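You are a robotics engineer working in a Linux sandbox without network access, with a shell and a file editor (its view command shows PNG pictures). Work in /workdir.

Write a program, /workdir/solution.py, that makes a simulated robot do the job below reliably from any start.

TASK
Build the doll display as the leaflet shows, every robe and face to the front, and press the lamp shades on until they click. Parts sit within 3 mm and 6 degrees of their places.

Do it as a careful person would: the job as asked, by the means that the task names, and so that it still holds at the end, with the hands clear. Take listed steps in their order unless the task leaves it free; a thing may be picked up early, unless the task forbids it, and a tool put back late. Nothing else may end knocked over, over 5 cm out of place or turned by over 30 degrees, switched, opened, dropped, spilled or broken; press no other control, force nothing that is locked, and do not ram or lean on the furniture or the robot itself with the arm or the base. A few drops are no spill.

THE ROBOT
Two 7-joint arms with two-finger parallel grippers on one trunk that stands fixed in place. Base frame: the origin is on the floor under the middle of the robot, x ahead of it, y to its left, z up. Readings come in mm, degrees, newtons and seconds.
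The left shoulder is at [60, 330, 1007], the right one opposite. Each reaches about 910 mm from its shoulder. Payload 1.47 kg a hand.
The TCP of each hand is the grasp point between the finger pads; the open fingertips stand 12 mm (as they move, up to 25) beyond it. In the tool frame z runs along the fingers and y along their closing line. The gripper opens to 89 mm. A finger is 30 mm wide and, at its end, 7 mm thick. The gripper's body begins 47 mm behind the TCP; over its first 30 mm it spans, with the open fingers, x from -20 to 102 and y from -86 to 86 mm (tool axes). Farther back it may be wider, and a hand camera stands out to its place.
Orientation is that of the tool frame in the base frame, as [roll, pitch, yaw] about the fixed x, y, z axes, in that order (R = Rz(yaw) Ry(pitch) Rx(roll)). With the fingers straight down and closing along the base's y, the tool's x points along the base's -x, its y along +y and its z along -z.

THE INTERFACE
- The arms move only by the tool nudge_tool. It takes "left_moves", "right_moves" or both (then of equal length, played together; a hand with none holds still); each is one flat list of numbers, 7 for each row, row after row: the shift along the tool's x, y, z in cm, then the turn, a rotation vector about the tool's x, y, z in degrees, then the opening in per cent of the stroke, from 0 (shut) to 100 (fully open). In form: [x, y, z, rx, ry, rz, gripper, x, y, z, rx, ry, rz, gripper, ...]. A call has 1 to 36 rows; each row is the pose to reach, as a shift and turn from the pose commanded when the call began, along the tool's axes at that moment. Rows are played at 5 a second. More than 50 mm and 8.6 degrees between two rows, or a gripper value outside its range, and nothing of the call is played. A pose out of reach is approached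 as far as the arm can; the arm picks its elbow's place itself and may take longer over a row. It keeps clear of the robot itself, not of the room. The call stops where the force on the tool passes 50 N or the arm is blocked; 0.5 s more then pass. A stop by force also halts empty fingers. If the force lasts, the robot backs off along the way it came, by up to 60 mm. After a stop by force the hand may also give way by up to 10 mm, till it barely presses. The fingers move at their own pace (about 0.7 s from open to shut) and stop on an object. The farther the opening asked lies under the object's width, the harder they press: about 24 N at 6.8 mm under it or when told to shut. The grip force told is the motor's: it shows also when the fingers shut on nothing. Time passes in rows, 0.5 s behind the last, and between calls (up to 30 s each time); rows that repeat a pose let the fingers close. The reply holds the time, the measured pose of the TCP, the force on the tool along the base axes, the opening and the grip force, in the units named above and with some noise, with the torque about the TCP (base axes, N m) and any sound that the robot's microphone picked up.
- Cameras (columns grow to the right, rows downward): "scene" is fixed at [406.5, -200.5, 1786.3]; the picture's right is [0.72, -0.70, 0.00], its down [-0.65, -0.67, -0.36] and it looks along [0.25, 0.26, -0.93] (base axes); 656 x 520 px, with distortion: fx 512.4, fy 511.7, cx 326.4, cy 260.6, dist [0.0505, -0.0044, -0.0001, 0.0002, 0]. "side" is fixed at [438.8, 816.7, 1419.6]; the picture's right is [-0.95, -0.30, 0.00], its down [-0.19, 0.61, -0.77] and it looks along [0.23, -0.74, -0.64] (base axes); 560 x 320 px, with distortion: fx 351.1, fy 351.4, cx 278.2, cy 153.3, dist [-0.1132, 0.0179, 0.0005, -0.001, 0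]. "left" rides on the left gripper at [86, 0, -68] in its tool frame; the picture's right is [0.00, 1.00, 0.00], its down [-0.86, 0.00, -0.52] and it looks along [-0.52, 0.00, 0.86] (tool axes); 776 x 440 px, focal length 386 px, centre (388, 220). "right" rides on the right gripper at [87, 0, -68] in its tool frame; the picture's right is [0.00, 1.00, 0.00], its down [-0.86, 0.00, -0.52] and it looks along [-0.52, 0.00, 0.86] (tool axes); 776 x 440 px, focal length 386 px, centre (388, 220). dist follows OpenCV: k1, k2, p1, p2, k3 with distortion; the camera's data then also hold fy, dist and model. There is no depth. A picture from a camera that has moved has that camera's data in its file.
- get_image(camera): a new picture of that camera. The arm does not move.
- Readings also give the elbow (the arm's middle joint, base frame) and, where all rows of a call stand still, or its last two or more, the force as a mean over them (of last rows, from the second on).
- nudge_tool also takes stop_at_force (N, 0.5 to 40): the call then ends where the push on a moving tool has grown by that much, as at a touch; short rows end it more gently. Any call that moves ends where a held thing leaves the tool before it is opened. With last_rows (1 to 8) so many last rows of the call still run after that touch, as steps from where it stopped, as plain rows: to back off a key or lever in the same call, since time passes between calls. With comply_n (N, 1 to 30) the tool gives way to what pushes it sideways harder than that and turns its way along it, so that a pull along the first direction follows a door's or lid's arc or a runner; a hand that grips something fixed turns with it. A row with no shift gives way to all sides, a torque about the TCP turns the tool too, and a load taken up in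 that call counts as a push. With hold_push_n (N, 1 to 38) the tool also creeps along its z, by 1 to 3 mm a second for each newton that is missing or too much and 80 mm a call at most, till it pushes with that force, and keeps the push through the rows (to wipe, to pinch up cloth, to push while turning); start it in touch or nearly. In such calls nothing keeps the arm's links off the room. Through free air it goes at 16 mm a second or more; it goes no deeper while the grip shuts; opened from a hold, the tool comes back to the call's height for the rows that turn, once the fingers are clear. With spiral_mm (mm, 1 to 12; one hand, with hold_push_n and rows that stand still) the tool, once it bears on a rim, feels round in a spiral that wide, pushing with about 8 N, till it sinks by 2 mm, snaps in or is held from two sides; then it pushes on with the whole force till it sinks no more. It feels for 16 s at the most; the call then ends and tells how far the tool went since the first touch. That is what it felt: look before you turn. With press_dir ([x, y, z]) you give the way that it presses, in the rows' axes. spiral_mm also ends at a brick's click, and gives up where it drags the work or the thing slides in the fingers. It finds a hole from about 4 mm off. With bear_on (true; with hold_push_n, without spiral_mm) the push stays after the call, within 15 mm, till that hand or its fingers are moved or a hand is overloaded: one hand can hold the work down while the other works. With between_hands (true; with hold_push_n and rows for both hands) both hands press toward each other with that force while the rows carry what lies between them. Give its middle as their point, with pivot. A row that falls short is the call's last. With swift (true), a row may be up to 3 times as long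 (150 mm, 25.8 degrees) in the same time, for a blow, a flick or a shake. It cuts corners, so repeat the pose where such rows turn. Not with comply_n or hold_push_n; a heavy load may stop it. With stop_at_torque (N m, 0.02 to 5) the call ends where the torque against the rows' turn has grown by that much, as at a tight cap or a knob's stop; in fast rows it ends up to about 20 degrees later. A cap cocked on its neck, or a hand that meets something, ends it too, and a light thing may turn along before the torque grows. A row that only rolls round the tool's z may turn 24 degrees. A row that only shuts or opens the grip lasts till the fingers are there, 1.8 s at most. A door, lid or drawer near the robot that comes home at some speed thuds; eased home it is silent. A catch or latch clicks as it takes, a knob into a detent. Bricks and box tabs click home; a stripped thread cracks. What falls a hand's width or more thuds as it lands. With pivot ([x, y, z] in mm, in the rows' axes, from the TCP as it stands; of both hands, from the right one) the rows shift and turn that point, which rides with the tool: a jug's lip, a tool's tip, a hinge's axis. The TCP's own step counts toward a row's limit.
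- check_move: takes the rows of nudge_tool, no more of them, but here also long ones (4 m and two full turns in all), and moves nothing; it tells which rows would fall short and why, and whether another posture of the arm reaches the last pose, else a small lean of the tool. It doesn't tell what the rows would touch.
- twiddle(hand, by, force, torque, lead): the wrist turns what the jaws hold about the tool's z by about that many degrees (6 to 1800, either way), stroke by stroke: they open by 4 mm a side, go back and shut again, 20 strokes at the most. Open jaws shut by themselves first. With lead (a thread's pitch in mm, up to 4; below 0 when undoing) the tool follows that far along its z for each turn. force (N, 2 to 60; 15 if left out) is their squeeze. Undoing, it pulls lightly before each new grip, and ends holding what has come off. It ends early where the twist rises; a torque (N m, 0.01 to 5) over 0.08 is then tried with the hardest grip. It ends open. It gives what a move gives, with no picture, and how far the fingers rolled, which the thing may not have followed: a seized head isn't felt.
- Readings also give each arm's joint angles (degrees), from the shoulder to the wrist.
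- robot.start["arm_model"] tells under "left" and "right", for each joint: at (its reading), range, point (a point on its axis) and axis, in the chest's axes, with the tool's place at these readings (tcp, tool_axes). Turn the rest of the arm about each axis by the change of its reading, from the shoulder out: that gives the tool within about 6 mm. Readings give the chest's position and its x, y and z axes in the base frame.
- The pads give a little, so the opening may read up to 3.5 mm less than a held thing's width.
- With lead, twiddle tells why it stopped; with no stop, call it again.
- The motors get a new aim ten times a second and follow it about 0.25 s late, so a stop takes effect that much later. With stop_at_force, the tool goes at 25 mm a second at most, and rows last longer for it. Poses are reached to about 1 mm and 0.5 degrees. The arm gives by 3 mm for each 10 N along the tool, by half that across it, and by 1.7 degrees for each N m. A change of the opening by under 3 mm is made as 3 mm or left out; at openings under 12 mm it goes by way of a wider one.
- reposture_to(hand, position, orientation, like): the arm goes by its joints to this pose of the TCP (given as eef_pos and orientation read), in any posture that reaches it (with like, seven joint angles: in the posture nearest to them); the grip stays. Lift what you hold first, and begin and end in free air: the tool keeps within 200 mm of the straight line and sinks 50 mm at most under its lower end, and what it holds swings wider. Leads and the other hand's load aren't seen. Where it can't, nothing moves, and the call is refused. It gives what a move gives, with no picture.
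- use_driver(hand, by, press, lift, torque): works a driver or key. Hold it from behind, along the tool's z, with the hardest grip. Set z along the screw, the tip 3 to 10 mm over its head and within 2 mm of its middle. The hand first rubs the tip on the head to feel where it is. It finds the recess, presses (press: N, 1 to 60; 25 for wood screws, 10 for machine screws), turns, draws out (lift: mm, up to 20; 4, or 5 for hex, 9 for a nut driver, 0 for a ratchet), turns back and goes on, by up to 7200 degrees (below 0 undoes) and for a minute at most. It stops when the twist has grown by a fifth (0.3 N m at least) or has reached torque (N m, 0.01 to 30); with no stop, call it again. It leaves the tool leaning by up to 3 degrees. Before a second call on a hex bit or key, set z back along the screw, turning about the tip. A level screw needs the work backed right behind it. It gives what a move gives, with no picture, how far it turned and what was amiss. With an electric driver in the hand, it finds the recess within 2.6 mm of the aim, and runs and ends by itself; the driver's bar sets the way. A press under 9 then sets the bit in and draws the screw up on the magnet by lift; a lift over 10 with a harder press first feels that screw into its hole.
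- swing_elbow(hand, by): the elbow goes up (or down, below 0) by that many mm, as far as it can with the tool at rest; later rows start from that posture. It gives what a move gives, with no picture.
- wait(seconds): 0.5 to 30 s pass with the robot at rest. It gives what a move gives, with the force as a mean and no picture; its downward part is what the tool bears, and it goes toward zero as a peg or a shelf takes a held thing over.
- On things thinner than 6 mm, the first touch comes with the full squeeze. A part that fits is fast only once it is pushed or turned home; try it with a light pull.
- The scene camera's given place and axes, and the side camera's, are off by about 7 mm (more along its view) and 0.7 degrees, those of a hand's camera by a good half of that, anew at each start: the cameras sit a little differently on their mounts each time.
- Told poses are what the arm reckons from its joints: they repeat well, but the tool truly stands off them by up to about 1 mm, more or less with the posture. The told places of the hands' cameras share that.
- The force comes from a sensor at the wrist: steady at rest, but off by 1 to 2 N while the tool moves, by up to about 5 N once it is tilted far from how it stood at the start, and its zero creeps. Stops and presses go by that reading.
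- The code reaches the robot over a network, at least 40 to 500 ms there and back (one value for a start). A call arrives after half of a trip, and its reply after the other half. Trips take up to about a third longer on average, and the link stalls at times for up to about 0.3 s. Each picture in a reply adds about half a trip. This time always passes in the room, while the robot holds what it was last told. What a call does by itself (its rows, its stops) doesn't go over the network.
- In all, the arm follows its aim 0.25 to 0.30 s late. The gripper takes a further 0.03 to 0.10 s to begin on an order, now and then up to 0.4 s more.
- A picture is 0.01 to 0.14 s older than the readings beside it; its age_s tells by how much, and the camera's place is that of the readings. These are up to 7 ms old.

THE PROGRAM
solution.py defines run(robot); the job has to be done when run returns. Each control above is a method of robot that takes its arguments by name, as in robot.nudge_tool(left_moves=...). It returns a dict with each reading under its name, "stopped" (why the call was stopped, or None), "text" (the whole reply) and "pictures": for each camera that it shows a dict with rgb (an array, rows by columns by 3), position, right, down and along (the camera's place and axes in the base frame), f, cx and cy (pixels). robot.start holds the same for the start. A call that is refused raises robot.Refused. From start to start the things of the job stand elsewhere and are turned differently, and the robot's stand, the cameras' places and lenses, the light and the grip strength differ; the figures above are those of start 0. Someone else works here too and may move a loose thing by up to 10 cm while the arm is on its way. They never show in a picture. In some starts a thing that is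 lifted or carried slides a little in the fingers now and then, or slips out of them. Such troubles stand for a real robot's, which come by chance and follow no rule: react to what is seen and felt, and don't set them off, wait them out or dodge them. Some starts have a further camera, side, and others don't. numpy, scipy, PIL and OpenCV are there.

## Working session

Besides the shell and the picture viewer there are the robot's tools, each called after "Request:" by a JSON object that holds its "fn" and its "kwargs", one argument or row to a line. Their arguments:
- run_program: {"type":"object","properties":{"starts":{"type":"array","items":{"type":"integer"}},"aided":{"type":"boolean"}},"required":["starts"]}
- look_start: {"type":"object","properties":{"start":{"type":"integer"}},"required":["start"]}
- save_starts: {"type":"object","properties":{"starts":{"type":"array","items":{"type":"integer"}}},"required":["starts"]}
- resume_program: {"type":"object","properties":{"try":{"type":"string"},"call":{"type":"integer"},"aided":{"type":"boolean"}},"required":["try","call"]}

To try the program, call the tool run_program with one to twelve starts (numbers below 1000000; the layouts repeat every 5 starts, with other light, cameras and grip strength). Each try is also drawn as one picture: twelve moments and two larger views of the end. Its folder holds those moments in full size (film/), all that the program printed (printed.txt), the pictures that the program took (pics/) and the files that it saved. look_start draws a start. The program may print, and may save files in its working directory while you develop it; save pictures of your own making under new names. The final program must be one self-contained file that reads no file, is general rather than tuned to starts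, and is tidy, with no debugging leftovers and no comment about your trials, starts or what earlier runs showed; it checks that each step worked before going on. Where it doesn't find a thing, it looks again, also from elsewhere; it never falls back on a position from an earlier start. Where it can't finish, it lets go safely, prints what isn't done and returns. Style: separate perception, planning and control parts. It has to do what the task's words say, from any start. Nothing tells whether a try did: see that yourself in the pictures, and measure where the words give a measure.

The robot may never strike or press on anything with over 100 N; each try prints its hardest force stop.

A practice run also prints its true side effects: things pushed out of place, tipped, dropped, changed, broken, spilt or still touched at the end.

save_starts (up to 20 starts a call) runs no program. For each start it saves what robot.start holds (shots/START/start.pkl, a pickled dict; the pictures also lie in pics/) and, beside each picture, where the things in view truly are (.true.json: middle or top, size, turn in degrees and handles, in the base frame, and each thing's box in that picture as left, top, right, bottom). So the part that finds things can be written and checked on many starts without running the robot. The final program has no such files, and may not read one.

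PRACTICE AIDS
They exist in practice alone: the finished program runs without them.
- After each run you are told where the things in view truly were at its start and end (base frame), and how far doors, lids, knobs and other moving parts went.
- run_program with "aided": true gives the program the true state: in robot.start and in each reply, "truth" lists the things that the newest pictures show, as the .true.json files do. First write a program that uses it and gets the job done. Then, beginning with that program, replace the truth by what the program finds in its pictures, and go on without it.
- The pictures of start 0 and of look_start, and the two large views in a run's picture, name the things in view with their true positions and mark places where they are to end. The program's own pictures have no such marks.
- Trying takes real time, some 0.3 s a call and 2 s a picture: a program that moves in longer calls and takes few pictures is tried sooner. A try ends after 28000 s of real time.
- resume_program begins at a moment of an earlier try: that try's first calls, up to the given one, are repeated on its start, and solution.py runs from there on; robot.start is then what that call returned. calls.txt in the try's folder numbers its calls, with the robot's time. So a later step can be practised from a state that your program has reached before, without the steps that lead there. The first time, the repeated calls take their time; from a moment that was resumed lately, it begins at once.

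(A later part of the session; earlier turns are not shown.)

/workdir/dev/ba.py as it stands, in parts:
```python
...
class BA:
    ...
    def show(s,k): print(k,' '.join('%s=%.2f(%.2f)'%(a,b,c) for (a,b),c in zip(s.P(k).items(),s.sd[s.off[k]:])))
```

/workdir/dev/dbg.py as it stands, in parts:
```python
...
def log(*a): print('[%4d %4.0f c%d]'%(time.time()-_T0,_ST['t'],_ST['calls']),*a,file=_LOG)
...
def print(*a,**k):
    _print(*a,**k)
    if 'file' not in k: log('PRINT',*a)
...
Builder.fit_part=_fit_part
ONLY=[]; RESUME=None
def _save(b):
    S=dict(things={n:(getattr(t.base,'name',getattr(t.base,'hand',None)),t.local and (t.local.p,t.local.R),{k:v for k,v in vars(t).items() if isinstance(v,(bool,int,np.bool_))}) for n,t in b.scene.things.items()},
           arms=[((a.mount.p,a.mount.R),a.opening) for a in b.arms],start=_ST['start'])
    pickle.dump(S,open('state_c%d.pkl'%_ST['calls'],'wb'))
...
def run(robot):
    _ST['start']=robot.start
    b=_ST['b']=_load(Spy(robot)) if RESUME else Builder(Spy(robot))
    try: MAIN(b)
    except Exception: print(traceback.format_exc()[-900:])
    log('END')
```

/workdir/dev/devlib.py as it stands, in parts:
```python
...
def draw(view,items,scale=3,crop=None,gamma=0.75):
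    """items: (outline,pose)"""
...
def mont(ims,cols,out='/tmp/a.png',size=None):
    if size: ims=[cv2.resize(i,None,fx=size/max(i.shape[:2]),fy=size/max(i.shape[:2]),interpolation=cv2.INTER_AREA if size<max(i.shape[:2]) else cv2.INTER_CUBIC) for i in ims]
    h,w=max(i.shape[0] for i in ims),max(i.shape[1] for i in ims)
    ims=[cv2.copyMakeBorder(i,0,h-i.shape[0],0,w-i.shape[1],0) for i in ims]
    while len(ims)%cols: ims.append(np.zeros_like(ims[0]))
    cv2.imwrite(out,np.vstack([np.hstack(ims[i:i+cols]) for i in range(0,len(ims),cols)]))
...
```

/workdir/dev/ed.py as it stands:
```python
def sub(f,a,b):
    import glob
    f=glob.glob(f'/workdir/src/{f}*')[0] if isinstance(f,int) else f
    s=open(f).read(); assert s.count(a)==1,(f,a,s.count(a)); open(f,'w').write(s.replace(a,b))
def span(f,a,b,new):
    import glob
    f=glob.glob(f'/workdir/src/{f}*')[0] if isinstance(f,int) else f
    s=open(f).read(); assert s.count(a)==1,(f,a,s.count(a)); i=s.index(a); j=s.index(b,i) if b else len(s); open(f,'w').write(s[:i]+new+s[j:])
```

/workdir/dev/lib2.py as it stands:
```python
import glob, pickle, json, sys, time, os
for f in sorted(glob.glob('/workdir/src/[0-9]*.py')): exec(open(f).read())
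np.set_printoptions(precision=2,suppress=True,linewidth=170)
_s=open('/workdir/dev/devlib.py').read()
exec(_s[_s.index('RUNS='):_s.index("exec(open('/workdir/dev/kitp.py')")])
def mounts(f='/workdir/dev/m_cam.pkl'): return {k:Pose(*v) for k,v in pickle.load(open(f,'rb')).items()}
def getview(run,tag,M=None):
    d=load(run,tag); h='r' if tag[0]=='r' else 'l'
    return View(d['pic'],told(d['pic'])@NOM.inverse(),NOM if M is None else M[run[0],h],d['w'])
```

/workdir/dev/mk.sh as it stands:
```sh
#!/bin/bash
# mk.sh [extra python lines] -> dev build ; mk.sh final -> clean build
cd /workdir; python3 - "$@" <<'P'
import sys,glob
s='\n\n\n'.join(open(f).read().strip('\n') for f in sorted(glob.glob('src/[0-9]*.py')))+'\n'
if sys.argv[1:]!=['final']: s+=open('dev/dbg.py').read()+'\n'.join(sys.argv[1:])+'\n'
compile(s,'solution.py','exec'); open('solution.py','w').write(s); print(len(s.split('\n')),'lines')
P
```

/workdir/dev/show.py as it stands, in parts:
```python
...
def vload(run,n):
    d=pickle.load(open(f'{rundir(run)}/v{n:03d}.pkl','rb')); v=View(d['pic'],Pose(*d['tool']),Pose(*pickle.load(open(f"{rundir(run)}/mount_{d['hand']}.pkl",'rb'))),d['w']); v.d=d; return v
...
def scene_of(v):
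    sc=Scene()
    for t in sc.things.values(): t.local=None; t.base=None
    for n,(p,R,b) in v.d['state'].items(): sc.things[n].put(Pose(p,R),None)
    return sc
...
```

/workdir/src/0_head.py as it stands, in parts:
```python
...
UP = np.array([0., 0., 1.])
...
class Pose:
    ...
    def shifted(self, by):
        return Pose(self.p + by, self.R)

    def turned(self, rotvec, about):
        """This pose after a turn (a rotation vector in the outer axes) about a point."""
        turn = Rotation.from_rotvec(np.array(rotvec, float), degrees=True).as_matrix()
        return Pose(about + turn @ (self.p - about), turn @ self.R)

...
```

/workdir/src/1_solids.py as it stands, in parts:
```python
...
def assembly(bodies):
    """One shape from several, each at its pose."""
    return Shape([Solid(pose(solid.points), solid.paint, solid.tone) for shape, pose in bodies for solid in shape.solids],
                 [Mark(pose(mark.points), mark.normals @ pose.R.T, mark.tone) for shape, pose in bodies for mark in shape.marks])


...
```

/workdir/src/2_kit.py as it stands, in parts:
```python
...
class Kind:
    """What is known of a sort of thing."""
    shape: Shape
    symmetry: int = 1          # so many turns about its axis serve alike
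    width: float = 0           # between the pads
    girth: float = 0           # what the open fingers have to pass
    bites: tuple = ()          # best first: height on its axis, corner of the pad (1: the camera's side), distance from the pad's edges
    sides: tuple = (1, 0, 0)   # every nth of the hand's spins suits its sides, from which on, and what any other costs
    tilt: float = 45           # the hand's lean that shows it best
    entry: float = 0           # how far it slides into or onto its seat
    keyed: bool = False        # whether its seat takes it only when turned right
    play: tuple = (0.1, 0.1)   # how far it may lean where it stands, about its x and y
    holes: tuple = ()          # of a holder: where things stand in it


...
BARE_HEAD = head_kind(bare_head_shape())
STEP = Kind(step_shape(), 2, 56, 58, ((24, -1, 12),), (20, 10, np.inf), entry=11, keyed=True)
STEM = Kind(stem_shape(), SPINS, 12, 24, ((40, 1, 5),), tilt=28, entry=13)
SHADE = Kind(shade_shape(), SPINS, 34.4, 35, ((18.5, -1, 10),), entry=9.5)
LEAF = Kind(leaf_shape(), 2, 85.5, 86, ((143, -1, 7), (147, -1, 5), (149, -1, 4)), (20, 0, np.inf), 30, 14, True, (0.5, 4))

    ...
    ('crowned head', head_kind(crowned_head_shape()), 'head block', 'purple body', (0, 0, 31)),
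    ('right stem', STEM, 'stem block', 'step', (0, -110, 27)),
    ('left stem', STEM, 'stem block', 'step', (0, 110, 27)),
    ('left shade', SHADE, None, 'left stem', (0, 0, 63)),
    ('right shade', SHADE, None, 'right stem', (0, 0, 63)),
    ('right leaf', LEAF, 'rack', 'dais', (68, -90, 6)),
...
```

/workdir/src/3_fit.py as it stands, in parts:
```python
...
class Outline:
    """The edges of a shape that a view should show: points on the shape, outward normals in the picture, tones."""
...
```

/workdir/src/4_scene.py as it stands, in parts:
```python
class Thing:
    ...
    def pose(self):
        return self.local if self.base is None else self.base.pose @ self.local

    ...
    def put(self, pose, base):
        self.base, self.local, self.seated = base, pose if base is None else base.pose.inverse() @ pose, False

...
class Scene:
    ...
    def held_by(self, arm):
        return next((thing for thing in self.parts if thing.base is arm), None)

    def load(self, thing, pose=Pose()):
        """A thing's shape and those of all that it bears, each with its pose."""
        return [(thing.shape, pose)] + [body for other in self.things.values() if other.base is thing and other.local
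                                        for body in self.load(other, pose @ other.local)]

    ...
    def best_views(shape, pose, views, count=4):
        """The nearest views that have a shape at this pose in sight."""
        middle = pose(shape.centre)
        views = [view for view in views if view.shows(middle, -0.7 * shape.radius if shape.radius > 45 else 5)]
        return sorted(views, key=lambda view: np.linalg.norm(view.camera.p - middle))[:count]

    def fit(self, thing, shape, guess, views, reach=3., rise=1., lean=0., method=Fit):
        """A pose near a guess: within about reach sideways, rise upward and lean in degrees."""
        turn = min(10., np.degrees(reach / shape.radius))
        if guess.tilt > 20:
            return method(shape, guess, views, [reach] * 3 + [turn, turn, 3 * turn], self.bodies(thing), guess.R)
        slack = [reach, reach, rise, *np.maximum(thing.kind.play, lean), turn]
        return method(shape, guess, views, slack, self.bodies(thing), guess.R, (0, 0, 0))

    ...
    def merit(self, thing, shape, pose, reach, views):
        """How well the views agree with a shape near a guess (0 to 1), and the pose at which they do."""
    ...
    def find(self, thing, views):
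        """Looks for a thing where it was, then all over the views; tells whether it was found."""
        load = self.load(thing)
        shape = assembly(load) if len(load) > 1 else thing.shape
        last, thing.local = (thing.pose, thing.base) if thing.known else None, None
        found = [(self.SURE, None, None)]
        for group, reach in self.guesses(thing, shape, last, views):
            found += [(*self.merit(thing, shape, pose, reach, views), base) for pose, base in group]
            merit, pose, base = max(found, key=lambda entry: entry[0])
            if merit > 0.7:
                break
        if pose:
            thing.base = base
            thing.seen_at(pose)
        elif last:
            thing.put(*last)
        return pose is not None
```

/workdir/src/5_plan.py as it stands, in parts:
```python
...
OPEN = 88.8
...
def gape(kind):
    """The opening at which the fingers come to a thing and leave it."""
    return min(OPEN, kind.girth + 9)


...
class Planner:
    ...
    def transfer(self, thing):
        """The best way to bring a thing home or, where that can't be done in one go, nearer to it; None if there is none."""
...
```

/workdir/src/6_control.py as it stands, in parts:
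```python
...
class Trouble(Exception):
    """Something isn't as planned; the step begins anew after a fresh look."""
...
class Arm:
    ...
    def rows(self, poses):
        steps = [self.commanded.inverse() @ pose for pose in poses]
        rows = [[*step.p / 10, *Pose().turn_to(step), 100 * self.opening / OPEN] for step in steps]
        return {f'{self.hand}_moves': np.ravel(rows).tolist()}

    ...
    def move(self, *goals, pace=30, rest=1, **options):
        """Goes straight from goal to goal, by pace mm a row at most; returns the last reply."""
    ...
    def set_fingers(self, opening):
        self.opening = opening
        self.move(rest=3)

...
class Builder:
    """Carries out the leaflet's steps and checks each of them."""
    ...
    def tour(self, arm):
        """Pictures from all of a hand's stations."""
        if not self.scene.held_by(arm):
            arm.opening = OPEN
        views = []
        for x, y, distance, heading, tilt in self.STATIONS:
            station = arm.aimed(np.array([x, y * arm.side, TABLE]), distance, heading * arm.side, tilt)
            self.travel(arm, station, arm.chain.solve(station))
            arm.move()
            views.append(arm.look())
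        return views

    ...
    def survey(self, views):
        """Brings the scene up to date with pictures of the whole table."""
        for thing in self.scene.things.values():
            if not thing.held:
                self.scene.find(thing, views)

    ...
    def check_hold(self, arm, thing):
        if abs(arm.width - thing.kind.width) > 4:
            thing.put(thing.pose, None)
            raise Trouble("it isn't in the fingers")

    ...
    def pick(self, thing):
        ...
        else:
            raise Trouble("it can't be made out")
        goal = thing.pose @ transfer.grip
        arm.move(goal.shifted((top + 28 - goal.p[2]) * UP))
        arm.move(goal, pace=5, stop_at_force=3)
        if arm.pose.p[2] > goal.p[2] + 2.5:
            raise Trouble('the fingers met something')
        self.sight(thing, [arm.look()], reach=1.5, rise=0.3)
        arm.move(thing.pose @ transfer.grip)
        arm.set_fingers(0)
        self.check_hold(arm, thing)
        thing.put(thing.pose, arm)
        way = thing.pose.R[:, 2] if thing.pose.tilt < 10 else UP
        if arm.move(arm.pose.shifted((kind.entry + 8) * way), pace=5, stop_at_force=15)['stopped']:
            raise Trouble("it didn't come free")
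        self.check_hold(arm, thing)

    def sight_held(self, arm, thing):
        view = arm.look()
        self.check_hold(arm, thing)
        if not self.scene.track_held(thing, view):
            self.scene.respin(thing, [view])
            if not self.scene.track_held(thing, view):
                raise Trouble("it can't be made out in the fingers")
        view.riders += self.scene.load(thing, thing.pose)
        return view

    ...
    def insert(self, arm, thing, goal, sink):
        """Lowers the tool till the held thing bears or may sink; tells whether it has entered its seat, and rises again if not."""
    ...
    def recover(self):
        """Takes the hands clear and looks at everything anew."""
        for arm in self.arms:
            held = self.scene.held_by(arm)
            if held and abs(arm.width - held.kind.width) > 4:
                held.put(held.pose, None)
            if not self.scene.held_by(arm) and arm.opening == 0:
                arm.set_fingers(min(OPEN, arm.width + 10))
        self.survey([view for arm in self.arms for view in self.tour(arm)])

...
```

```bash
cd /workdir && cat src/3_fit.py
```

```text
# ------------------------------------------------------------------------------------------------ perception

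# Each paint's looks beside the table's grey: (red - green) and (blue - green) over brightness, and log brightness.
SWATCHES = [('grey', 0, 0, 0), ('grey', 0, 0, -0.35), ('black', 0.05, -0.02, -0.8), ('black', 0.1, -0.08, -1.4),
            ('white', 0.03, -0.01, 0.4), ('white', 0.07, -0.07, 0.15), ('red', 0.68, 0.02, 0), ('red', 0.62, 0, -0.7),
            ('red', 0.42, 0, 0.25), ('pink', 0.38, 0.11, 0.2), ('pink', 0.33, 0.1, -0.25), ('wood', 0.24, -0.22, 0.05),
            ('wood', 0.28, -0.24, -0.55), ('gold', 0.28, -0.44, -0.3), ('gold', 0.2, -0.45, 0.25), ('yellow', 0.21, -0.64, 0.1),
            ('blue', -0.15, 0.45, -0.5), ('purple', 0.25, 0.52, -0.3), ('green', -0.42, -0.3, -0.5)]
PAINTS = sorted({paint for paint, *_ in SWATCHES})
UNSEEN, EXPLAINED = len(PAINTS), len(PAINTS) + 1


def in_workspace(points):
    """Whether points lie over the part of the table that the arms can work on."""
    return np.all((points[..., :2] > (485, -560)) & (points[..., :2] < (930, 660)), axis=-1)


class View:
    """A hand camera's picture. The camera's axes are x right, y down and z along; the fingers ride in front of it."""

    def __init__(self, picture, tool, mount, width):
        self.picture, self.tool, self.width = picture, tool, width
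        self.rgb = np.asarray(picture['rgb'], np.float32)
        self.f, self.centre = picture['f'], np.array([picture['cx'], picture['cy']]) - 0.5
        self.size = np.array(self.rgb.shape[1::-1])
        self.camera, self.riders = tool @ mount, [(fingers_shape(round(width, 1)), tool)]

    def remounted(self, mount):
        return View(self.picture, self.tool, mount, self.width)

    def shows(self, point, border=0):
        return (point - self.camera.p) @ self.camera.R[:, 2] > 20 and self.contains(self.project(point), border)

    def project(self, points):
        local = (points - self.camera.p) @ self.camera.R
        return self.centre + self.f * local[..., :2] / np.maximum(local[..., 2:], 1.)

    def at_height(self, pixels, z):
        flat = (pixels - self.centre) / self.f
        rays = np.c_[flat, np.ones(len(flat))] @ self.camera.R.T
        return self.camera.p + rays * ((z - self.camera.p[2]) / np.minimum(rays[:, 2], -1e-3))[:, None]

    def contains(self, pixels, border=3):
        return np.all((pixels > border) & (pixels < self.size - 1 - border), axis=-1)

    def sample(self, pixels):
        grid = pixels.astype(np.float32)
        return cv2.remap(self.rgb, grid[..., 0], grid[..., 1], cv2.INTER_LINEAR, borderMode=cv2.BORDER_REPLICATE)

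    def cover(self, shape, pose, grow=2):
        """The pixels that a shape covers."""
        mask = np.zeros(self.rgb.shape[:2], np.uint8)
        for solid in shape.solids:
            outline = cv2.convexHull(self.project(pose(solid.points)).clip(-9999, 9999).astype(np.int32))
            cv2.fillConvexPoly(mask, outline, 1)
        return cv2.dilate(mask, np.ones((2 * grow + 1,) * 2, np.uint8)) > 0

    @cached_property
    def paints(self):
        """Each pixel's paint, judged against the grey of the table. The wooden floor counts as grey."""
        pixels = np.mgrid[4:self.size[0]:8, 4:self.size[1]:8].reshape(2, -1).T
        colours = self.rgb[pixels[:, 1], pixels[:, 0]]
        plain = (np.ptp(colours, axis=1) < 0.25 * colours.max(1)) & (colours.max(1) > 90)
        table = plain & in_workspace(self.at_height(pixels, TABLE))
        grey = np.median(colours[table], axis=0) if table.sum() > 30 else np.full(3, 140.)
        relative = (cv2.blur(self.rgb, (3, 3)) + 2) / grey.astype(np.float32)
        red, green, blue = cv2.split(relative)
        bright = np.maximum(np.maximum(red, green), blue)
        warm, cool, level = (red - green) / bright, (blue - green) / bright, np.log(bright)
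        nearest = np.argmin([(warm - w) ** 2 + (cool - c) ** 2 + 0.1 * (level - l) ** 2 for _, w, c, l in SWATCHES], axis=0)
        paints = np.array([PAINTS.index(paint) for paint, *_ in SWATCHES], np.uint8)[nearest]
        wood = np.argwhere(paints == PAINTS.index('wood'))
        paints[tuple(wood[~in_workspace(self.at_height(wood[:, ::-1], TABLE))].T)] = PAINTS.index('grey')
        for shape, pose in self.riders:
            paints[self.cover(shape, pose)] = UNSEEN
        return paints

    def unexplained(self, bodies):
        """The paints without those that the given shapes account for."""
        paints = self.paints.copy()
        for shape, pose in bodies:
            paints[self.cover(shape, pose) & np.isin(paints, shape.spots[2])] = EXPLAINED
        return paints


def likeness(shape, places, turns, views, images):
    """For each pose, how well the paints in the views agree with the shape's (0 to 1), and how much of it they show."""
    points, normals, paints = shape.spots
    credit = np.tile(0.5 * np.isin(np.arange(EXPLAINED + 1), paints), (len(points), 1))
    credit[np.arange(len(points)), paints] = 1
    points, normals = points @ turns.transpose(0, 2, 1) + places[:, None], normals @ turns.transpose(0, 2, 1)
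    total = seen = shown = 0
    for view, image in zip(views, images):
        facing = np.maximum(np.einsum('hnc,hc->hn', normals, unit(view.camera.p - points[:, 0])), 0)
        pixels = view.project(points)
        inside = view.contains(pixels, 0)
        u, v = np.moveaxis(np.rint(pixels * inside[..., None]).astype(int), -1, 0)
        found = image[v, u]
        weight = facing * inside * (found != UNSEEN) / facing.sum(1, keepdims=True)
        total = total + np.sum(weight * credit[np.arange(len(paints)), found], axis=1)
        seen, shown = seen + weight.sum(1), np.maximum(shown, weight.sum(1))
    return total / np.maximum(seen, 0.6), shown


def spread(pixels, spacing):
    """Even samples along a polyline, as (segment, share of it); those at its sharp corners are left out."""
    steps = np.diff(pixels, axis=0)
    lengths = np.linalg.norm(steps, axis=1)
    ends = np.r_[0, np.cumsum(lengths)]
    at = np.arange(spacing / 2, min(ends[-1], 6000), spacing)
    segment, before, after = (np.clip(np.searchsorted(ends, at + d) - 1, 0, len(steps) - 1) for d in (0, -1.5, 1.5))
    smooth = np.sum(unit(steps[before]) * unit(steps[after]), axis=1) > 0.6
    return segment[smooth], ((at - ends[segment]) / np.maximum(lengths[segment], 1e-9))[smooth]


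class Outline:
    """The edges of a shape that a view should show: points on the shape, outward normals in the picture, tones."""

    def __init__(self, shape, pose, view, blockers=(), spacing=3.):
        rows, first, eye = [np.zeros((0, 9))], 0, view.camera.p
        everywhere = pose(shape.points)
        for index, piece in enumerate(shape.solids + shape.marks):
            start, first = first, first + len(piece.points)
            points = everywhere[start:first]
            if piece.tone is None or ((points - eye) @ view.camera.R[:, 2]).min() < 10:
                continue
            pixels = view.project(points)
            if isinstance(piece, Solid):
                order = cv2.convexHull(pixels.astype(np.float32), clockwise=True, returnPoints=False)[:, 0]
                order, facing = np.r_[order, order[0]], np.ones(len(points), bool)
            else:
                order = np.arange(len(points))
                facing = np.sum(piece.normals @ pose.R.T * unit(eye - points), axis=1) > piece.grazing
                if not facing.any():
                    continue
            segment, share = spread(pixels[order], spacing)
            a, b = order[segment], order[segment + 1]
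            way = unit(pixels[b] - pixels[a])
            rows.append(np.c_[start + a, start + b, share, -way[:, 1], way[:, 0], np.full(len(a), index),
                              np.tile(piece.tone, (len(a), 1))][facing[a]])
        rows = np.concatenate(rows)
        a, b, share = rows[:, 0].astype(int), rows[:, 1].astype(int), rows[:, 2:3]
        points = shape.points[a] * (1 - share) + shape.points[b] * share
        world = pose(points)
        seen = view.contains(view.project(world))
        seen[seen] &= ~shape.hides(pose, eye, world[seen], -0.8, rows[seen, 5].astype(int))
        for other, other_pose in list(blockers) + [rider for rider in view.riders if rider[0] is not shape]:
            seen[seen] &= ~other.hides(other_pose, eye, world[seen], 0.8)
        self.view, self.points, self.rows = view, points[seen], rows[seen]
        self.normals, self.tones = rows[seen, 3:5], rows[seen, 6:]

    def across(self, pose):
        """Where the points fall, in pixels along their normals."""
        return np.sum(self.view.project(pose(self.points)) * self.normals, axis=1)

    def edge_strength(self, pose, reach):
        """How strong an edge of the right tone lies at each half pixel along each normal."""
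        offsets = np.arange(-reach, reach + 0.01, 0.5)
        lines = self.view.project(pose(self.points))[:, None] + offsets[:, None] * self.normals[:, None]
        sideways = self.normals[:, None, ::-1] * [1, -1]
        colours = sum(self.view.sample(lines + k * sideways) for k in (-1, 0, 1)) / 3
        inward = -2 * gaussian_filter1d(colours, 1.2, axis=1, order=1)
        size = np.linalg.norm(inward, axis=2)
        toned = np.einsum('nsc,nc->ns', inward, self.tones)
        return np.where(self.tones.any(1)[:, None], np.clip(2.5 * toned, 0, size), size)


def nearest_edges(strength, reach, width):
    """Offset (px) and strength of the most telling edge on each search line."""
    offsets = np.arange(-reach, reach + 0.01, 0.5)
    before, here, after = strength[:, :-2], strength[:, 1:-1], strength[:, 2:]
    merit = np.where((here > before) & (here >= after), here / (here + 12) * np.exp(-(offsets[1:-1] / width) ** 2 / 2), 0)
    best = merit.argmax(1)[:, None]
    before, here, after = (np.take_along_axis(v, best, 1)[:, 0] for v in (before, here, after))
    shift = np.clip(0.25 * (before - after) / np.minimum(before - 2 * here + after, -1e-6), -0.25, 0.25)
    return offsets[best[:, 0] + 1] + shift, np.where(merit.max(1) > 0, here, 0)


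class Fit:
    """The pose at which a shape's edges lie on those in the views.

    slack is how far the guess may be off, along and about the given axes, with turns about a point of the shape.
    score is the share of the edge samples that were met, count their number.
    """

    def __init__(self, shape, guess, views, slack, blockers=(), axes=np.eye(3), pivot=None):
        self.guess, self.slack, self.axes, self.blockers = guess, np.array(slack, float), axes, blockers
        self.sights = [(shape, view) for view in views]
        self.pivot = guess(shape.centre if pivot is None else pivot)
        self.state = np.zeros(len(slack))
        for breadth in (1., 0.25):
            self.search(breadth)
        for width in (2., 1.2, 0.7):
            self.refine(width)

    @property
    def pose(self):
        return self.pose_at(self.state)

    def pose_at(self, state):
        move = state * self.slack
        return self.guess.turned(self.axes @ move[3:6], self.pivot).shifted(self.axes @ move[:3])

    def sighted_at(self, state):
        """The pose to be drawn in each view."""
        return [self.pose_at(state)] * len(self.sights)

    def linearise(self, spacing):
        """The outlines with their poses, and how their samples move with the state."""
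        steps = np.r_[np.zeros((1, len(self.state))), 1e-3 * np.eye(len(self.state))]
        outlines, slopes = [], [np.zeros((0, len(self.state)))]
        for (shape, view), poses in zip(self.sights, zip(*(self.sighted_at(self.state + step) for step in steps))):
            outline = Outline(shape, poses[0], view, self.blockers, spacing * max(1., shape.radius / 70))
            if len(outline.points):
                places = np.array([outline.across(pose) for pose in poses])
                outlines.append((outline, poses[0]))
                slopes.append(1e3 * (places[1:] - places[0]).T)
        return outlines, np.concatenate(slopes)

    def search(self, breadth):
        """A random search over the slack that narrows in on the best overlap with strong edges."""
        outlines, slopes = self.linearise(4.5)
        if not outlines:
            return
        extent = breadth * np.percentile(np.linalg.norm(slopes, axis=1), 90)
        reach = int(np.clip(1.5 * extent + 3, 4, 90))
        strength = np.concatenate([outline.edge_strength(pose, reach) for outline, pose in outlines])
        strength = (strength / (strength + 12)).astype(np.float32)
        strength[:, [0, -1]] = 0
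        random, lines = np.random.default_rng(0), np.arange(len(strength))
        tries, scatter = np.zeros((1, 6)), 0.7 * breadth
        for count in (1500, 600, 600, 600):
            tries = np.r_[tries, random.choice(tries, count) + scatter * random.normal(size=(count, 6))]
            blur = max(1., 0.25 * extent * scatter / breadth)
            table = gaussian_filter1d(maximum_filter1d(strength, 2 * int(blur) + 1, axis=1), blur, axis=1)
            columns = np.clip(np.rint(2 * (tries @ slopes.T + reach)), 0, 4 * reach).astype(int)
            merit = table[lines, columns].mean(1) - 0.004 * np.sum((tries + self.state) ** 2, axis=1)
            tries, scatter = tries[np.argsort(-merit)[:20]], 0.35 * scatter
        self.state = self.state + tries[0]

    def refine(self, width):
        """A robust least-squares step onto the edges within about width pixels."""
        self.outlines, slopes = self.linearise(3.)
        self.score = self.count = 0
        if not self.outlines:
            return
        strength = np.concatenate([outline.edge_strength(pose, 6) for outline, pose in self.outlines])
        offsets, strength = nearest_edges(strength, 6, 1.5 * width)
        step = np.zeros(len(self.state))
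        for _ in range(5):
            weights = strength ** 2 / (strength ** 2 + 100) / (1 + ((offsets - slopes @ step) / width) ** 2) ** 2
            normal = slopes.T @ (weights[:, None] * slopes) + np.eye(len(step))
            step = np.linalg.solve(normal, slopes.T @ (weights * offsets) - self.state)
        self.state = self.state + step
        met = (np.abs(offsets - slopes @ step) < 1.) & (strength > 4)
        self.score, self.count = met.mean(), int(met.sum())
        self.spread = self.slack * np.sqrt(np.diag(np.linalg.inv(normal)))


def simplest_fit(shape, guess, views, slack, *details):
    """Like Fit, but a thing is taken to have shifted or turned much only where that explains the views better."""
    fits = {}
    for shifted, turned in itertools.product((0.12, 1), repeat=2):
        fit = Fit(shape, guess, views, np.repeat([shifted, turned], 3) * slack, *details)
        fits[fit] = fit.score - 0.025 * (shifted + turned)
    return max(fits, key=fits.get)


class MountFit(Fit):
    """A camera's mount, refined on its own fingers and on a thing that it saw from several places."""

    def __init__(self, hand_view, shape, guess, views):
        self.guess, self.pivot, self.axes, self.blockers = guess, guess.p, np.eye(3), ()
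        self.slack, self.state = np.array([4, 4, 4, 0.1, 0.1, 1, 2, 2, 2, 0.5, 0.5, 0.5]), np.zeros(12)
        self.sights = [(hand_view.riders[0][0], hand_view)] * 3 + [(shape, view) for view in views]
        for width in (3., 2., 2., 1.2, 0.7, 0.7):
            self.refine(width)
        self.mount = hand_view.camera @ self.error(self.state)

    def error(self, state):
        move = (state * self.slack)[6:]
        return Pose(move[:3], rotation('xyz', *move[3:]))

    def sighted_at(self, state):
        back, poses = self.error(state).inverse(), [Pose()] * 3 + [self.pose_at(state)] * (len(self.sights) - 3)
        return [view.camera @ back @ view.camera.inverse() @ pose for (_, view), pose in zip(self.sights, poses)]


def fingers_view(views):
    """A view in the tool frame in which the background of several pictures is washed out, and the mount that fits it."""
    picture = dict(views[0].picture, rgb=np.percentile([view.rgb for view in views], 75, axis=0))
    view = View(picture, Pose(), views[0].tool.inverse() @ views[0].camera, views[0].width)
    for slack in (7, 2):
        seen = Fit(view.riders[0][0], Pose(), [view], [slack] * 3 + [0.5] * 3, pivot=view.camera.p).pose
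        view = view.remounted(seen.inverse() @ view.camera)
    return view


def best_spin(shape, pose, views, blockers):
    """The pose turned about its own axis so that the shape's edges agree best with the views."""
    def merit(turned):
        outlines = [Outline(shape, turned, view, blockers, 2.) for view in views]
        strength = np.concatenate([[]] + [o.edge_strength(turned, 2)[:, 2:-2].max(1) for o in outlines if len(o.points)])
        return np.sum(strength / (strength + 15) - 0.4)
    best = max((pose @ Pose.upright((0, 0, 0), spin) for spin in range(0, 360, 8)), key=merit)
    return best if merit(best) > merit(pose) + 4 else pose


def propose(shape, views, known, level, lying, count=3):
    """Likely poses of a shape, best first, from the paints that the known shapes leave unexplained.

    Its lowest point is sought near the given level: either upright, or lying in any way.
    """
    random, images = np.random.default_rng(0), [view.unexplained(known) for view in views]
    main = np.bincount(shape.spots[2]).argmax()
    seeds = np.concatenate([view.at_height(2. * np.argwhere(image[::2, ::2] == main)[:, ::-1],
                                           level + (12 if lying else shape.centre[2]))
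                            for view, image in zip(views, images)])
    seeds = seeds[in_workspace(seeds)]
    if not len(seeds):
        return []
    cells = np.unique(np.rint(seeds[:, :2] / 4), axis=0) * 4
    # A try is x and y of the middle, height of the lowest point, heading, lean and spin.
    tries = np.c_[random.choice(cells, 2500), np.full(2500, level), random.uniform(0, 360, (2500, 3)) * [1, 0.5 * lying, lying]]
    scatter = np.array([0.4 * shape.radius] * 2 + [12 * lying, 40, 25 * lying, 60 * lying])
    corners = shape.points[ConvexHull(shape.points).vertices][::1 + len(shape.points) // 300] - shape.centre
    for _ in range(6):
        turns = rotation('ZYZ', *tries[:, 3:].T)
        places = np.c_[tries[:, :2], np.maximum(tries[:, 2], level) - (turns[:, 2] @ corners.T).min(1)] - turns @ shape.centre
        merit = likeness(shape, places, turns, views, images)[0] * in_workspace(tries)
        order, leaders = np.argsort(-merit), []
        while len(order) and len(leaders) < count + 2:
            near = np.linalg.norm(tries[order, :2] - tries[order[0], :2], axis=1) < min(shape.radius, 30)
            leaders.append(order[near][:6])
            order = order[~near]
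        best = [(merit[group[0]], Pose(places[group[0]], turns[group[0]])) for group in leaders]
        tries = tries[np.concatenate(leaders)]
        tries = np.r_[tries, random.choice(tries, 700) + scatter * random.normal(size=(700, 6))]
        scatter = 0.55 * scatter
    return [pose for merit, pose in best[:count] if merit > 0.35]
```

```bash
cd /workdir && cat > dev/th.py <<'P'
# th.py RUN name-substring : true history (changes only)
import sys,glob,pickle,numpy as np
run=glob.glob('/workdir/runs/%s*'%sys.argv[1])[0]; last={}
for f in sorted(glob.glob(run+'/v*.pkl')):
    T=pickle.load(open(f,'rb'))['truth']
    if isinstance(T,dict): T=T.get('things')
    L=[(t['centre'],(t['yaw']+90+180)%360-180,t['tilt']) for t in T or [] if sys.argv[2] in t['name']]
    for c,y,t in L:
        k=min(last,key=lambda k:np.linalg.norm(np.array(last[k][0])-c),default=None)
        if k is None or np.linalg.norm(np.array(last[k][0])-c)>15: k=len(last)
        elif np.abs(np.r_[np.array(last[k][0])-c,last[k][1]-y,last[k][2]-t]).max()<float(sys.argv[3]) if len(sys.argv)>3 else last[k]==(c,y,t): continue
        last[k]=(c,y,t); print(f[-7:-4],k,c,y,t,end=' | ')
P
python3 dev/th.py 024 hatted; echo; python3 dev/th.py 024 "black lamp" | cut -c1-900; echo; python3 dev/show.py 024 88,89,94,95 0.7 2
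```

```text
001 0 [694.0, -243.0, 779.0] -4.0 0 | 041 1 [695.0, -242.0, 804.0] -4.0 0 | 042 2 [713.0, 92.0, 883.0] 3.0 1 | 043 3 [754.0, 92.0, 884.0] 2.0 1 | 044 4 [754.0, 91.0, 863.0] 3.0 0 | 082 4 [754.0, 91.0, 863.0] 9.0 0 | 088 4 [755.0, 91.0, 863.0] 9.0 0 | 
001 0 [568.0, 281.0, 785.0] -19.0 0 | 053 0 [567.0, 281.0, 785.0] -20.0 0 | 059 1 [567.0, 282.0, 807.0] -19.0 1 | 060 2 [712.0, 165.0, 848.0] -51.0 0 | 061 3 [751.0, 160.0, 842.0] -52.0 0 | 062 4 [752.0, 160.0, 823.0] -51.0 0 | 068 4 [751.0, 160.0, 823.0] -51.0 0 | 082 4 [751.0, 159.0, 823.0] -51.0 0 | 
```

View /tmp/a.png

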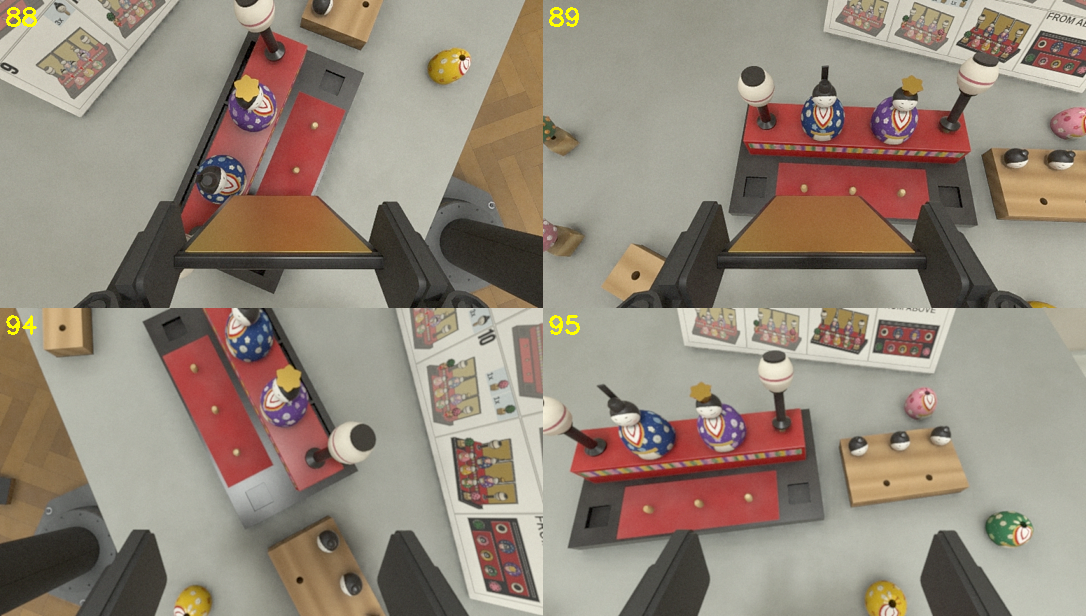

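```bash
cd /workdir && cat dev/lib2.py | head -40; python3 - <<'P'
import pickle
for n in range(44,84):
    T=pickle.load(open('/workdir/runs/024_start1/v%03d.pkl'%n,'rb'))['truth']
    if isinstance(T,dict): T=T.get('things')
    print(n,[t['yaw']+90 for t in T if 'hatted' in t['name']],end=' ')
P
cat dev/crop.py; python3 dev/crop.py 024 397,398,400,401 288 170 488 370 2.7 2
```

```text
import glob, pickle, json, sys, time, os
for f in sorted(glob.glob('/workdir/src/[0-9]*.py')): exec(open(f).read())
np.set_printoptions(precision=2,suppress=True,linewidth=170)
_s=open('/workdir/dev/devlib.py').read()
exec(_s[_s.index('RUNS='):_s.index("exec(open('/workdir/dev/kitp.py')")])
def mounts(f='/workdir/dev/m_cam.pkl'): return {k:Pose(*v) for k,v in pickle.load(open(f,'rb')).items()}
def getview(run,tag,M=None):
    d=load(run,tag); h='r' if tag[0]=='r' else 'l'
    return View(d['pic'],told(d['pic'])@NOM.inverse(),NOM if M is None else M[run[0],h],d['w'])
44 [3.0] 45 [3.0] 46 [3.0] 47 [3.0] 48 [3.0] 49 [3.0] 50 [3.0] 51 [3.0] 52 [3.0] 53 [3.0] 54 [3.0] 55 [3.0] 56 [3.0] 57 [3.0] 58 [3.0] 59 [3.0] 60 [3.0] 61 [3.0] 62 [3.0] 63 [3.0] 64 [3.0] 65 [3.0] 66 [3.0] 67 [3.0] 68 [3.0] 69 [3.0] 70 [3.0] 71 [3.0] 72 [3.0] 73 [3.0] 74 [3.0] 75 [3.0] 76 [3.0] 77 [3.0] 78 [3.0] 79 [3.0] 80 [3.0] 81 [3.0] 82 [9.0] 83 [9.0] # crop.py run n,n,.. x0 y0 x1 y1 scale cols [name]
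__name__='x'; exec(open('/workdir/dev/show.py').read())
run=sys.argv[1]; F=fits(run); x0,y0,x1,y1=map(int,sys.argv[3:7]); z=float(sys.argv[7]); cols=int(sys.argv[8]); name=sys.argv[9] if len(sys.argv)>9 else ''; ims=[]
for n in map(int,sys.argv[2].split(',')):
    v=vload(run,n); sc=scene_of(v); it={}
    for nm,ns,p,R,s in F:
        if n in ns and name in nm and (nm not in it or ns[-1]==n): it[nm]=(Outline(sc.things[nm].shape,Pose(p,R),v,sc.bodies(sc.things[nm])),Pose(p,R))
    ims.append(draw(v,list(it.values()),z)[int(y0*z):int(y1*z),int(x0*z):int(x1*z)].copy()); cv2.putText(ims[-1],str(n),(5,25),0,.8,(0,255,255),2)
while len(ims)%cols: ims.append(0*ims[0])
cv2.imwrite('/tmp/a.png',np.vstack([np.hstack(ims[i:i+cols]) for i in range(0,len(ims),cols)]))
```

View /tmp/a.png

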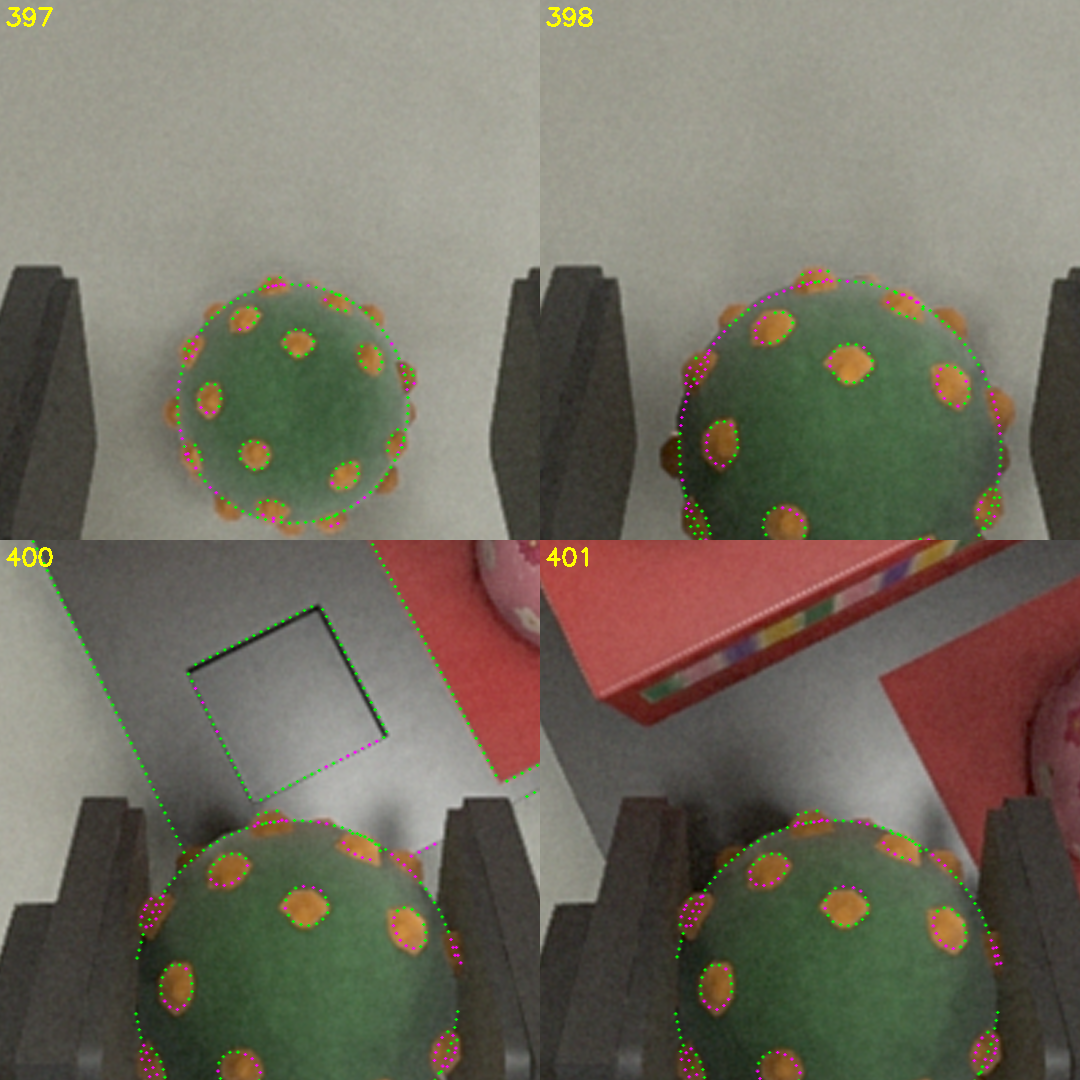

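```bash
cd /workdir && cat dev/show.py; python3 - <<'P'
import sys; sys.path.insert(0,'dev')
from ed import *
sub(3,"""        met = (np.abs(offsets - slopes @ step) < 1.) & (strength > 4)
""","""        allowed = np.concatenate([np.full(len(outline.points), outline.allowance) for outline, _ in self.outlines])
        met = (np.abs(offsets - slopes @ step) < allowed) & (strength > 4)
""")
sub(3,"""        self.normals, self.tones = rows[seen, 3:5], rows[seen, 6:]
""","""        self.normals, self.tones = rows[seen, 3:5], rows[seen, 6:]
        self.allowance = max(1., 0.45 * view.f / np.linalg.norm(pose(shape.centre) - eye))  # pixels that an edge may be off
""")
P
cat > dev/t1.py <<'P'
__name__='x'; exec(open('/workdir/dev/show.py').read())
run='024'; V=[vload(run,n) for n in range(84,96)]; sc=scene_of(V[0])
for nm in ('right stem','left stem','right shade','left shade'):
    t=sc.things[nm]; load=sc.load(t); shape=assembly(load) if len(load)>1 else t.shape
    print(nm,t.pose.p,len(load),[V.index(v)+84 for v in sc.best_views(shape,t.pose,V)])
    for v in sc.best_views(shape,t.pose,V):
        f=sc.fit(t,shape,t.pose,[v],2.5); print('   ',V.index(v)+84,'%.2f/%d'%(f.score,f.count),f.pose.p-t.pose.p)
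    m,p=sc.merit(t,shape,t.pose,2.5,V); print(m,p.p-t.pose.p)
P
OMP_NUM_THREADS=1 python3 dev/t1.py
```

```text
# show.py run n[,n..] [scale] [cols]: views with the fits made on them ; n:name crops to that thing
exec(open('/workdir/dev/lib2.py').read())
def rundir(r): return sorted(glob.glob(f'/workdir/runs/{r}*'))[0]
def vload(run,n):
    d=pickle.load(open(f'{rundir(run)}/v{n:03d}.pkl','rb')); v=View(d['pic'],Pose(*d['tool']),Pose(*pickle.load(open(f"{rundir(run)}/mount_{d['hand']}.pkl",'rb'))),d['w']); v.d=d; return v
def fits(run):
    f=open(rundir(run)+'/fits.pkl','rb'); L=[]
    while True:
        try: L.append(pickle.load(f))
        except EOFError: return L
def scene_of(v):
    sc=Scene()
    for t in sc.things.values(): t.local=None; t.base=None
    for n,(p,R,b) in v.d['state'].items(): sc.things[n].put(Pose(p,R),None)
    return sc
if __name__=='__main__':
    run=sys.argv[1]; F=fits(run); ims=[]; scale=float(sys.argv[3]) if len(sys.argv)>3 else 1; size=None
    for a in sys.argv[2].split(','):
        n,_,name=a.partition(':'); n=int(n); v=vload(run,n); sc=scene_of(v); it={}
        for nm,ns,p,R,s in F:
            if n in ns and name in nm and (nm not in it or ns[-1]==n): it[nm]=(Outline(sc.things[nm].shape,Pose(p,R),v,sc.bodies(sc.things[nm])),Pose(p,R))
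        im=draw(v,list(it.values()),4 if name else scale,15 if name else None); size=size or (name and 500)
        cv2.putText(im,a,(5,25),0,.8,(0,255,255),2); ims.append(im)
    mont(ims,int(sys.argv[4]) if len(sys.argv)>4 else 2,size=size or None)
right stem [760.49 -60.89 787.  ] 1 [94, 88, 95, 89]
    94 0.00/0 [0. 0. 0.]
    88 0.95/21 [ 3.92 -2.53  0.28]
    95 0.66/19 [ 2.51 -1.12  0.23]
    89 0.38/11 [ 2.26  3.17 -0.06]
0.5294117647058824 [ 2.95 -1.06  0.69]
left stem [752.09 158.95 787.  ] 1 [88, 89, 95, 86]
    88 0.43/3 [-0.62 -0.08 -0.02]
    89 0.94/17 [-0.84 -0.   -0.1 ]
    95 0.97/37 [-0.89 -1.23 -0.33]
    86 1.00/28 [-2.51  0.41 -0.44]
0.8777777777777778 [-0.53 -0.57 -1.22]
right shade [760.49 -60.89 850.  ] 1 [94, 88, 95, 89]
    94 0.27/28 [ 1.64 -1.76 -0.  ]
    88 0.30/32 [-5.36  5.42 -0.62]
    95 0.23/21 [-0.5  -3.19 -0.09]
    89 0.19/19 [-6.95  1.84 -1.16]
0.23670212765957446 [-1.6  -1.85  0.31]
left shade [752.09 158.95 850.  ] 1 [88, 89, 85]
    88 0.10/2 [ 4.2  -0.84  0.03]
    89 0.91/83 [-1.07 -0.03 -0.21]
    85 0.98/82 [-1.83  1.    0.39]
0.7619047619047619 [-0.96  0.14 -0.54]
```

```bash
cd /workdir && cat > dev/t1.py <<'P'
__name__='x'; exec(open('/workdir/dev/show.py').read())
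run='024'; ims=[]
for n in (88,89,94,95):
    v=vload(run,n); sc=scene_of(v)
    it=[(Outline(t.shape,t.pose,v,[]),t.pose) for t in (sc.things['right stem'],sc.things['right shade'])]
    ims.append(draw(v,it,4,15))
mont(ims,4,size=330)
P
OMP_NUM_THREADS=1 python3 dev/t1.py
```

```text
(no output)
```

View /tmp/a.png

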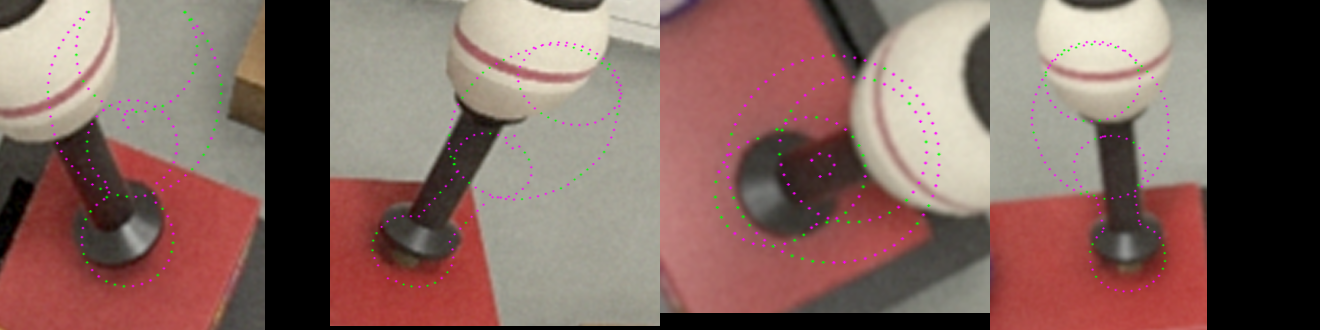

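```bash
cd /workdir && sed -n 1,77p src/0_head.py | grep -n "def \|class " ; python3 - <<'P'
import sys; sys.path.insert(0,'dev')
from ed import *
span(6,"        arm.move(thing.pose @ transfer.grip)\n        arm.set_fingers(0)","    def sight_held",'''        arm.move(thing.pose @ transfer.grip, rest=3)
        unloaded = arm.force[2]
        arm.set_fingers(0)
        self.check_hold(arm, thing)
        self.draw_out(arm, thing, unloaded)

    def draw_out(self, arm, thing, unloaded):
        """Rights a gripped thing so that it doesn't bind in its seat, and lifts it. The weight tells if the seat comes along."""
        base, pose, gripped = thing.base, thing.pose, arm.commanded
        righted = gripped.turned((pose.tilt < 10) * np.degrees(np.cross(pose.R[:, 2], UP)), pose(thing.kind.entry / 2 * UP))
        thing.put(pose, arm)
        reply = arm.move(righted, righted.shifted((thing.kind.entry + 8) * UP), pace=4, rest=3, stop_at_force=15)
        if base and (reply['stopped'] or unloaded - arm.force[2] > thing.kind.weight + 0.6):
            arm.move(righted, pace=2, stop_at_force=5)
            arm.set_fingers(gape(thing.kind))
            thing.put(pose, base)
            raise Trouble("it didn't come free")
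        self.check_hold(arm, thing)

''')
sub(6,"        self.survey([view for arm in self.arms for view in self.tour(arm)])","        self.survey([view for arm in self.arms if not self.scene.held_by(arm) for view in self.tour(arm)])")
sub(6,"""        if not self.scene.held_by(arm):
            arm.opening = OPEN
        views = []
""","""        arm.opening, views = OPEN, []
""")
sub(2,"    keyed: bool = False ","    weight: float = 0.4        # newtons, at the most\n    keyed: bool = False ")
sub(2,"(20, 0, np.inf), 30, 14, True, (0.5, 4))","(20, 0, np.inf), 30, 14, keyed=True, play=(0.5, 4))")
sub(2,"(20, 10, np.inf), entry=11, keyed=True)","(20, 10, np.inf), entry=11, weight=3, keyed=True)")
sub(4,"""        load = self.load(thing)
        shape = assembly(load) if len(load) > 1 else thing.shape
""","""        load = self.load(thing)
        shape = assembly(load) if len(load) > 1 else thing.shape
        if thing.known and not self.best_views(shape, thing.pose, views):
            return False
""")
sub('dev/dbg.py',"ONLY=[]; RESUME=None","""ONLY=[]; RESUME=None; LIMIT=2
class Enough(Exception): pass
_rec=Builder.recover
def _recover(s,*a,**k):
    _ST['rec']=_ST.get('rec',0)+1
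    if _ST['rec']>LIMIT: raise Enough()
    _save(s); return _rec(s,*a,**k)
Builder.recover=_recover
_do=Builder.draw_out
def _draw(s,arm,thing,unloaded):
    try: return _do(s,arm,thing,unloaded)
    finally: log('  weight %s %.2f'%(thing.name,unloaded-arm.force[2]))
Builder.draw_out=_draw""")
sub('dev/dbg.py',"    except Exception:","    except Enough: print('ENOUGH')\n    except Exception:")
P
dev/mk.sh
```

```text
21:def unit(v):
26:def wrap(angle, period=360.):
30:def rotation(axes, *angles):
35:class Pose:
38:    def __init__(self, p=(0, 0, 0), R=None):
43:    def upright(p, yaw=0.):
46:    def __matmul__(self, other):
49:    def __call__(self, points):
52:    def inverse(self):
55:    def shifted(self, by):
58:    def turned(self, rotvec, about):
63:    def turn_to(self, other):
66:    def toward(self, other, share):
70:    def yaw(self):
74:    def tilt(self):
1723 lines
```

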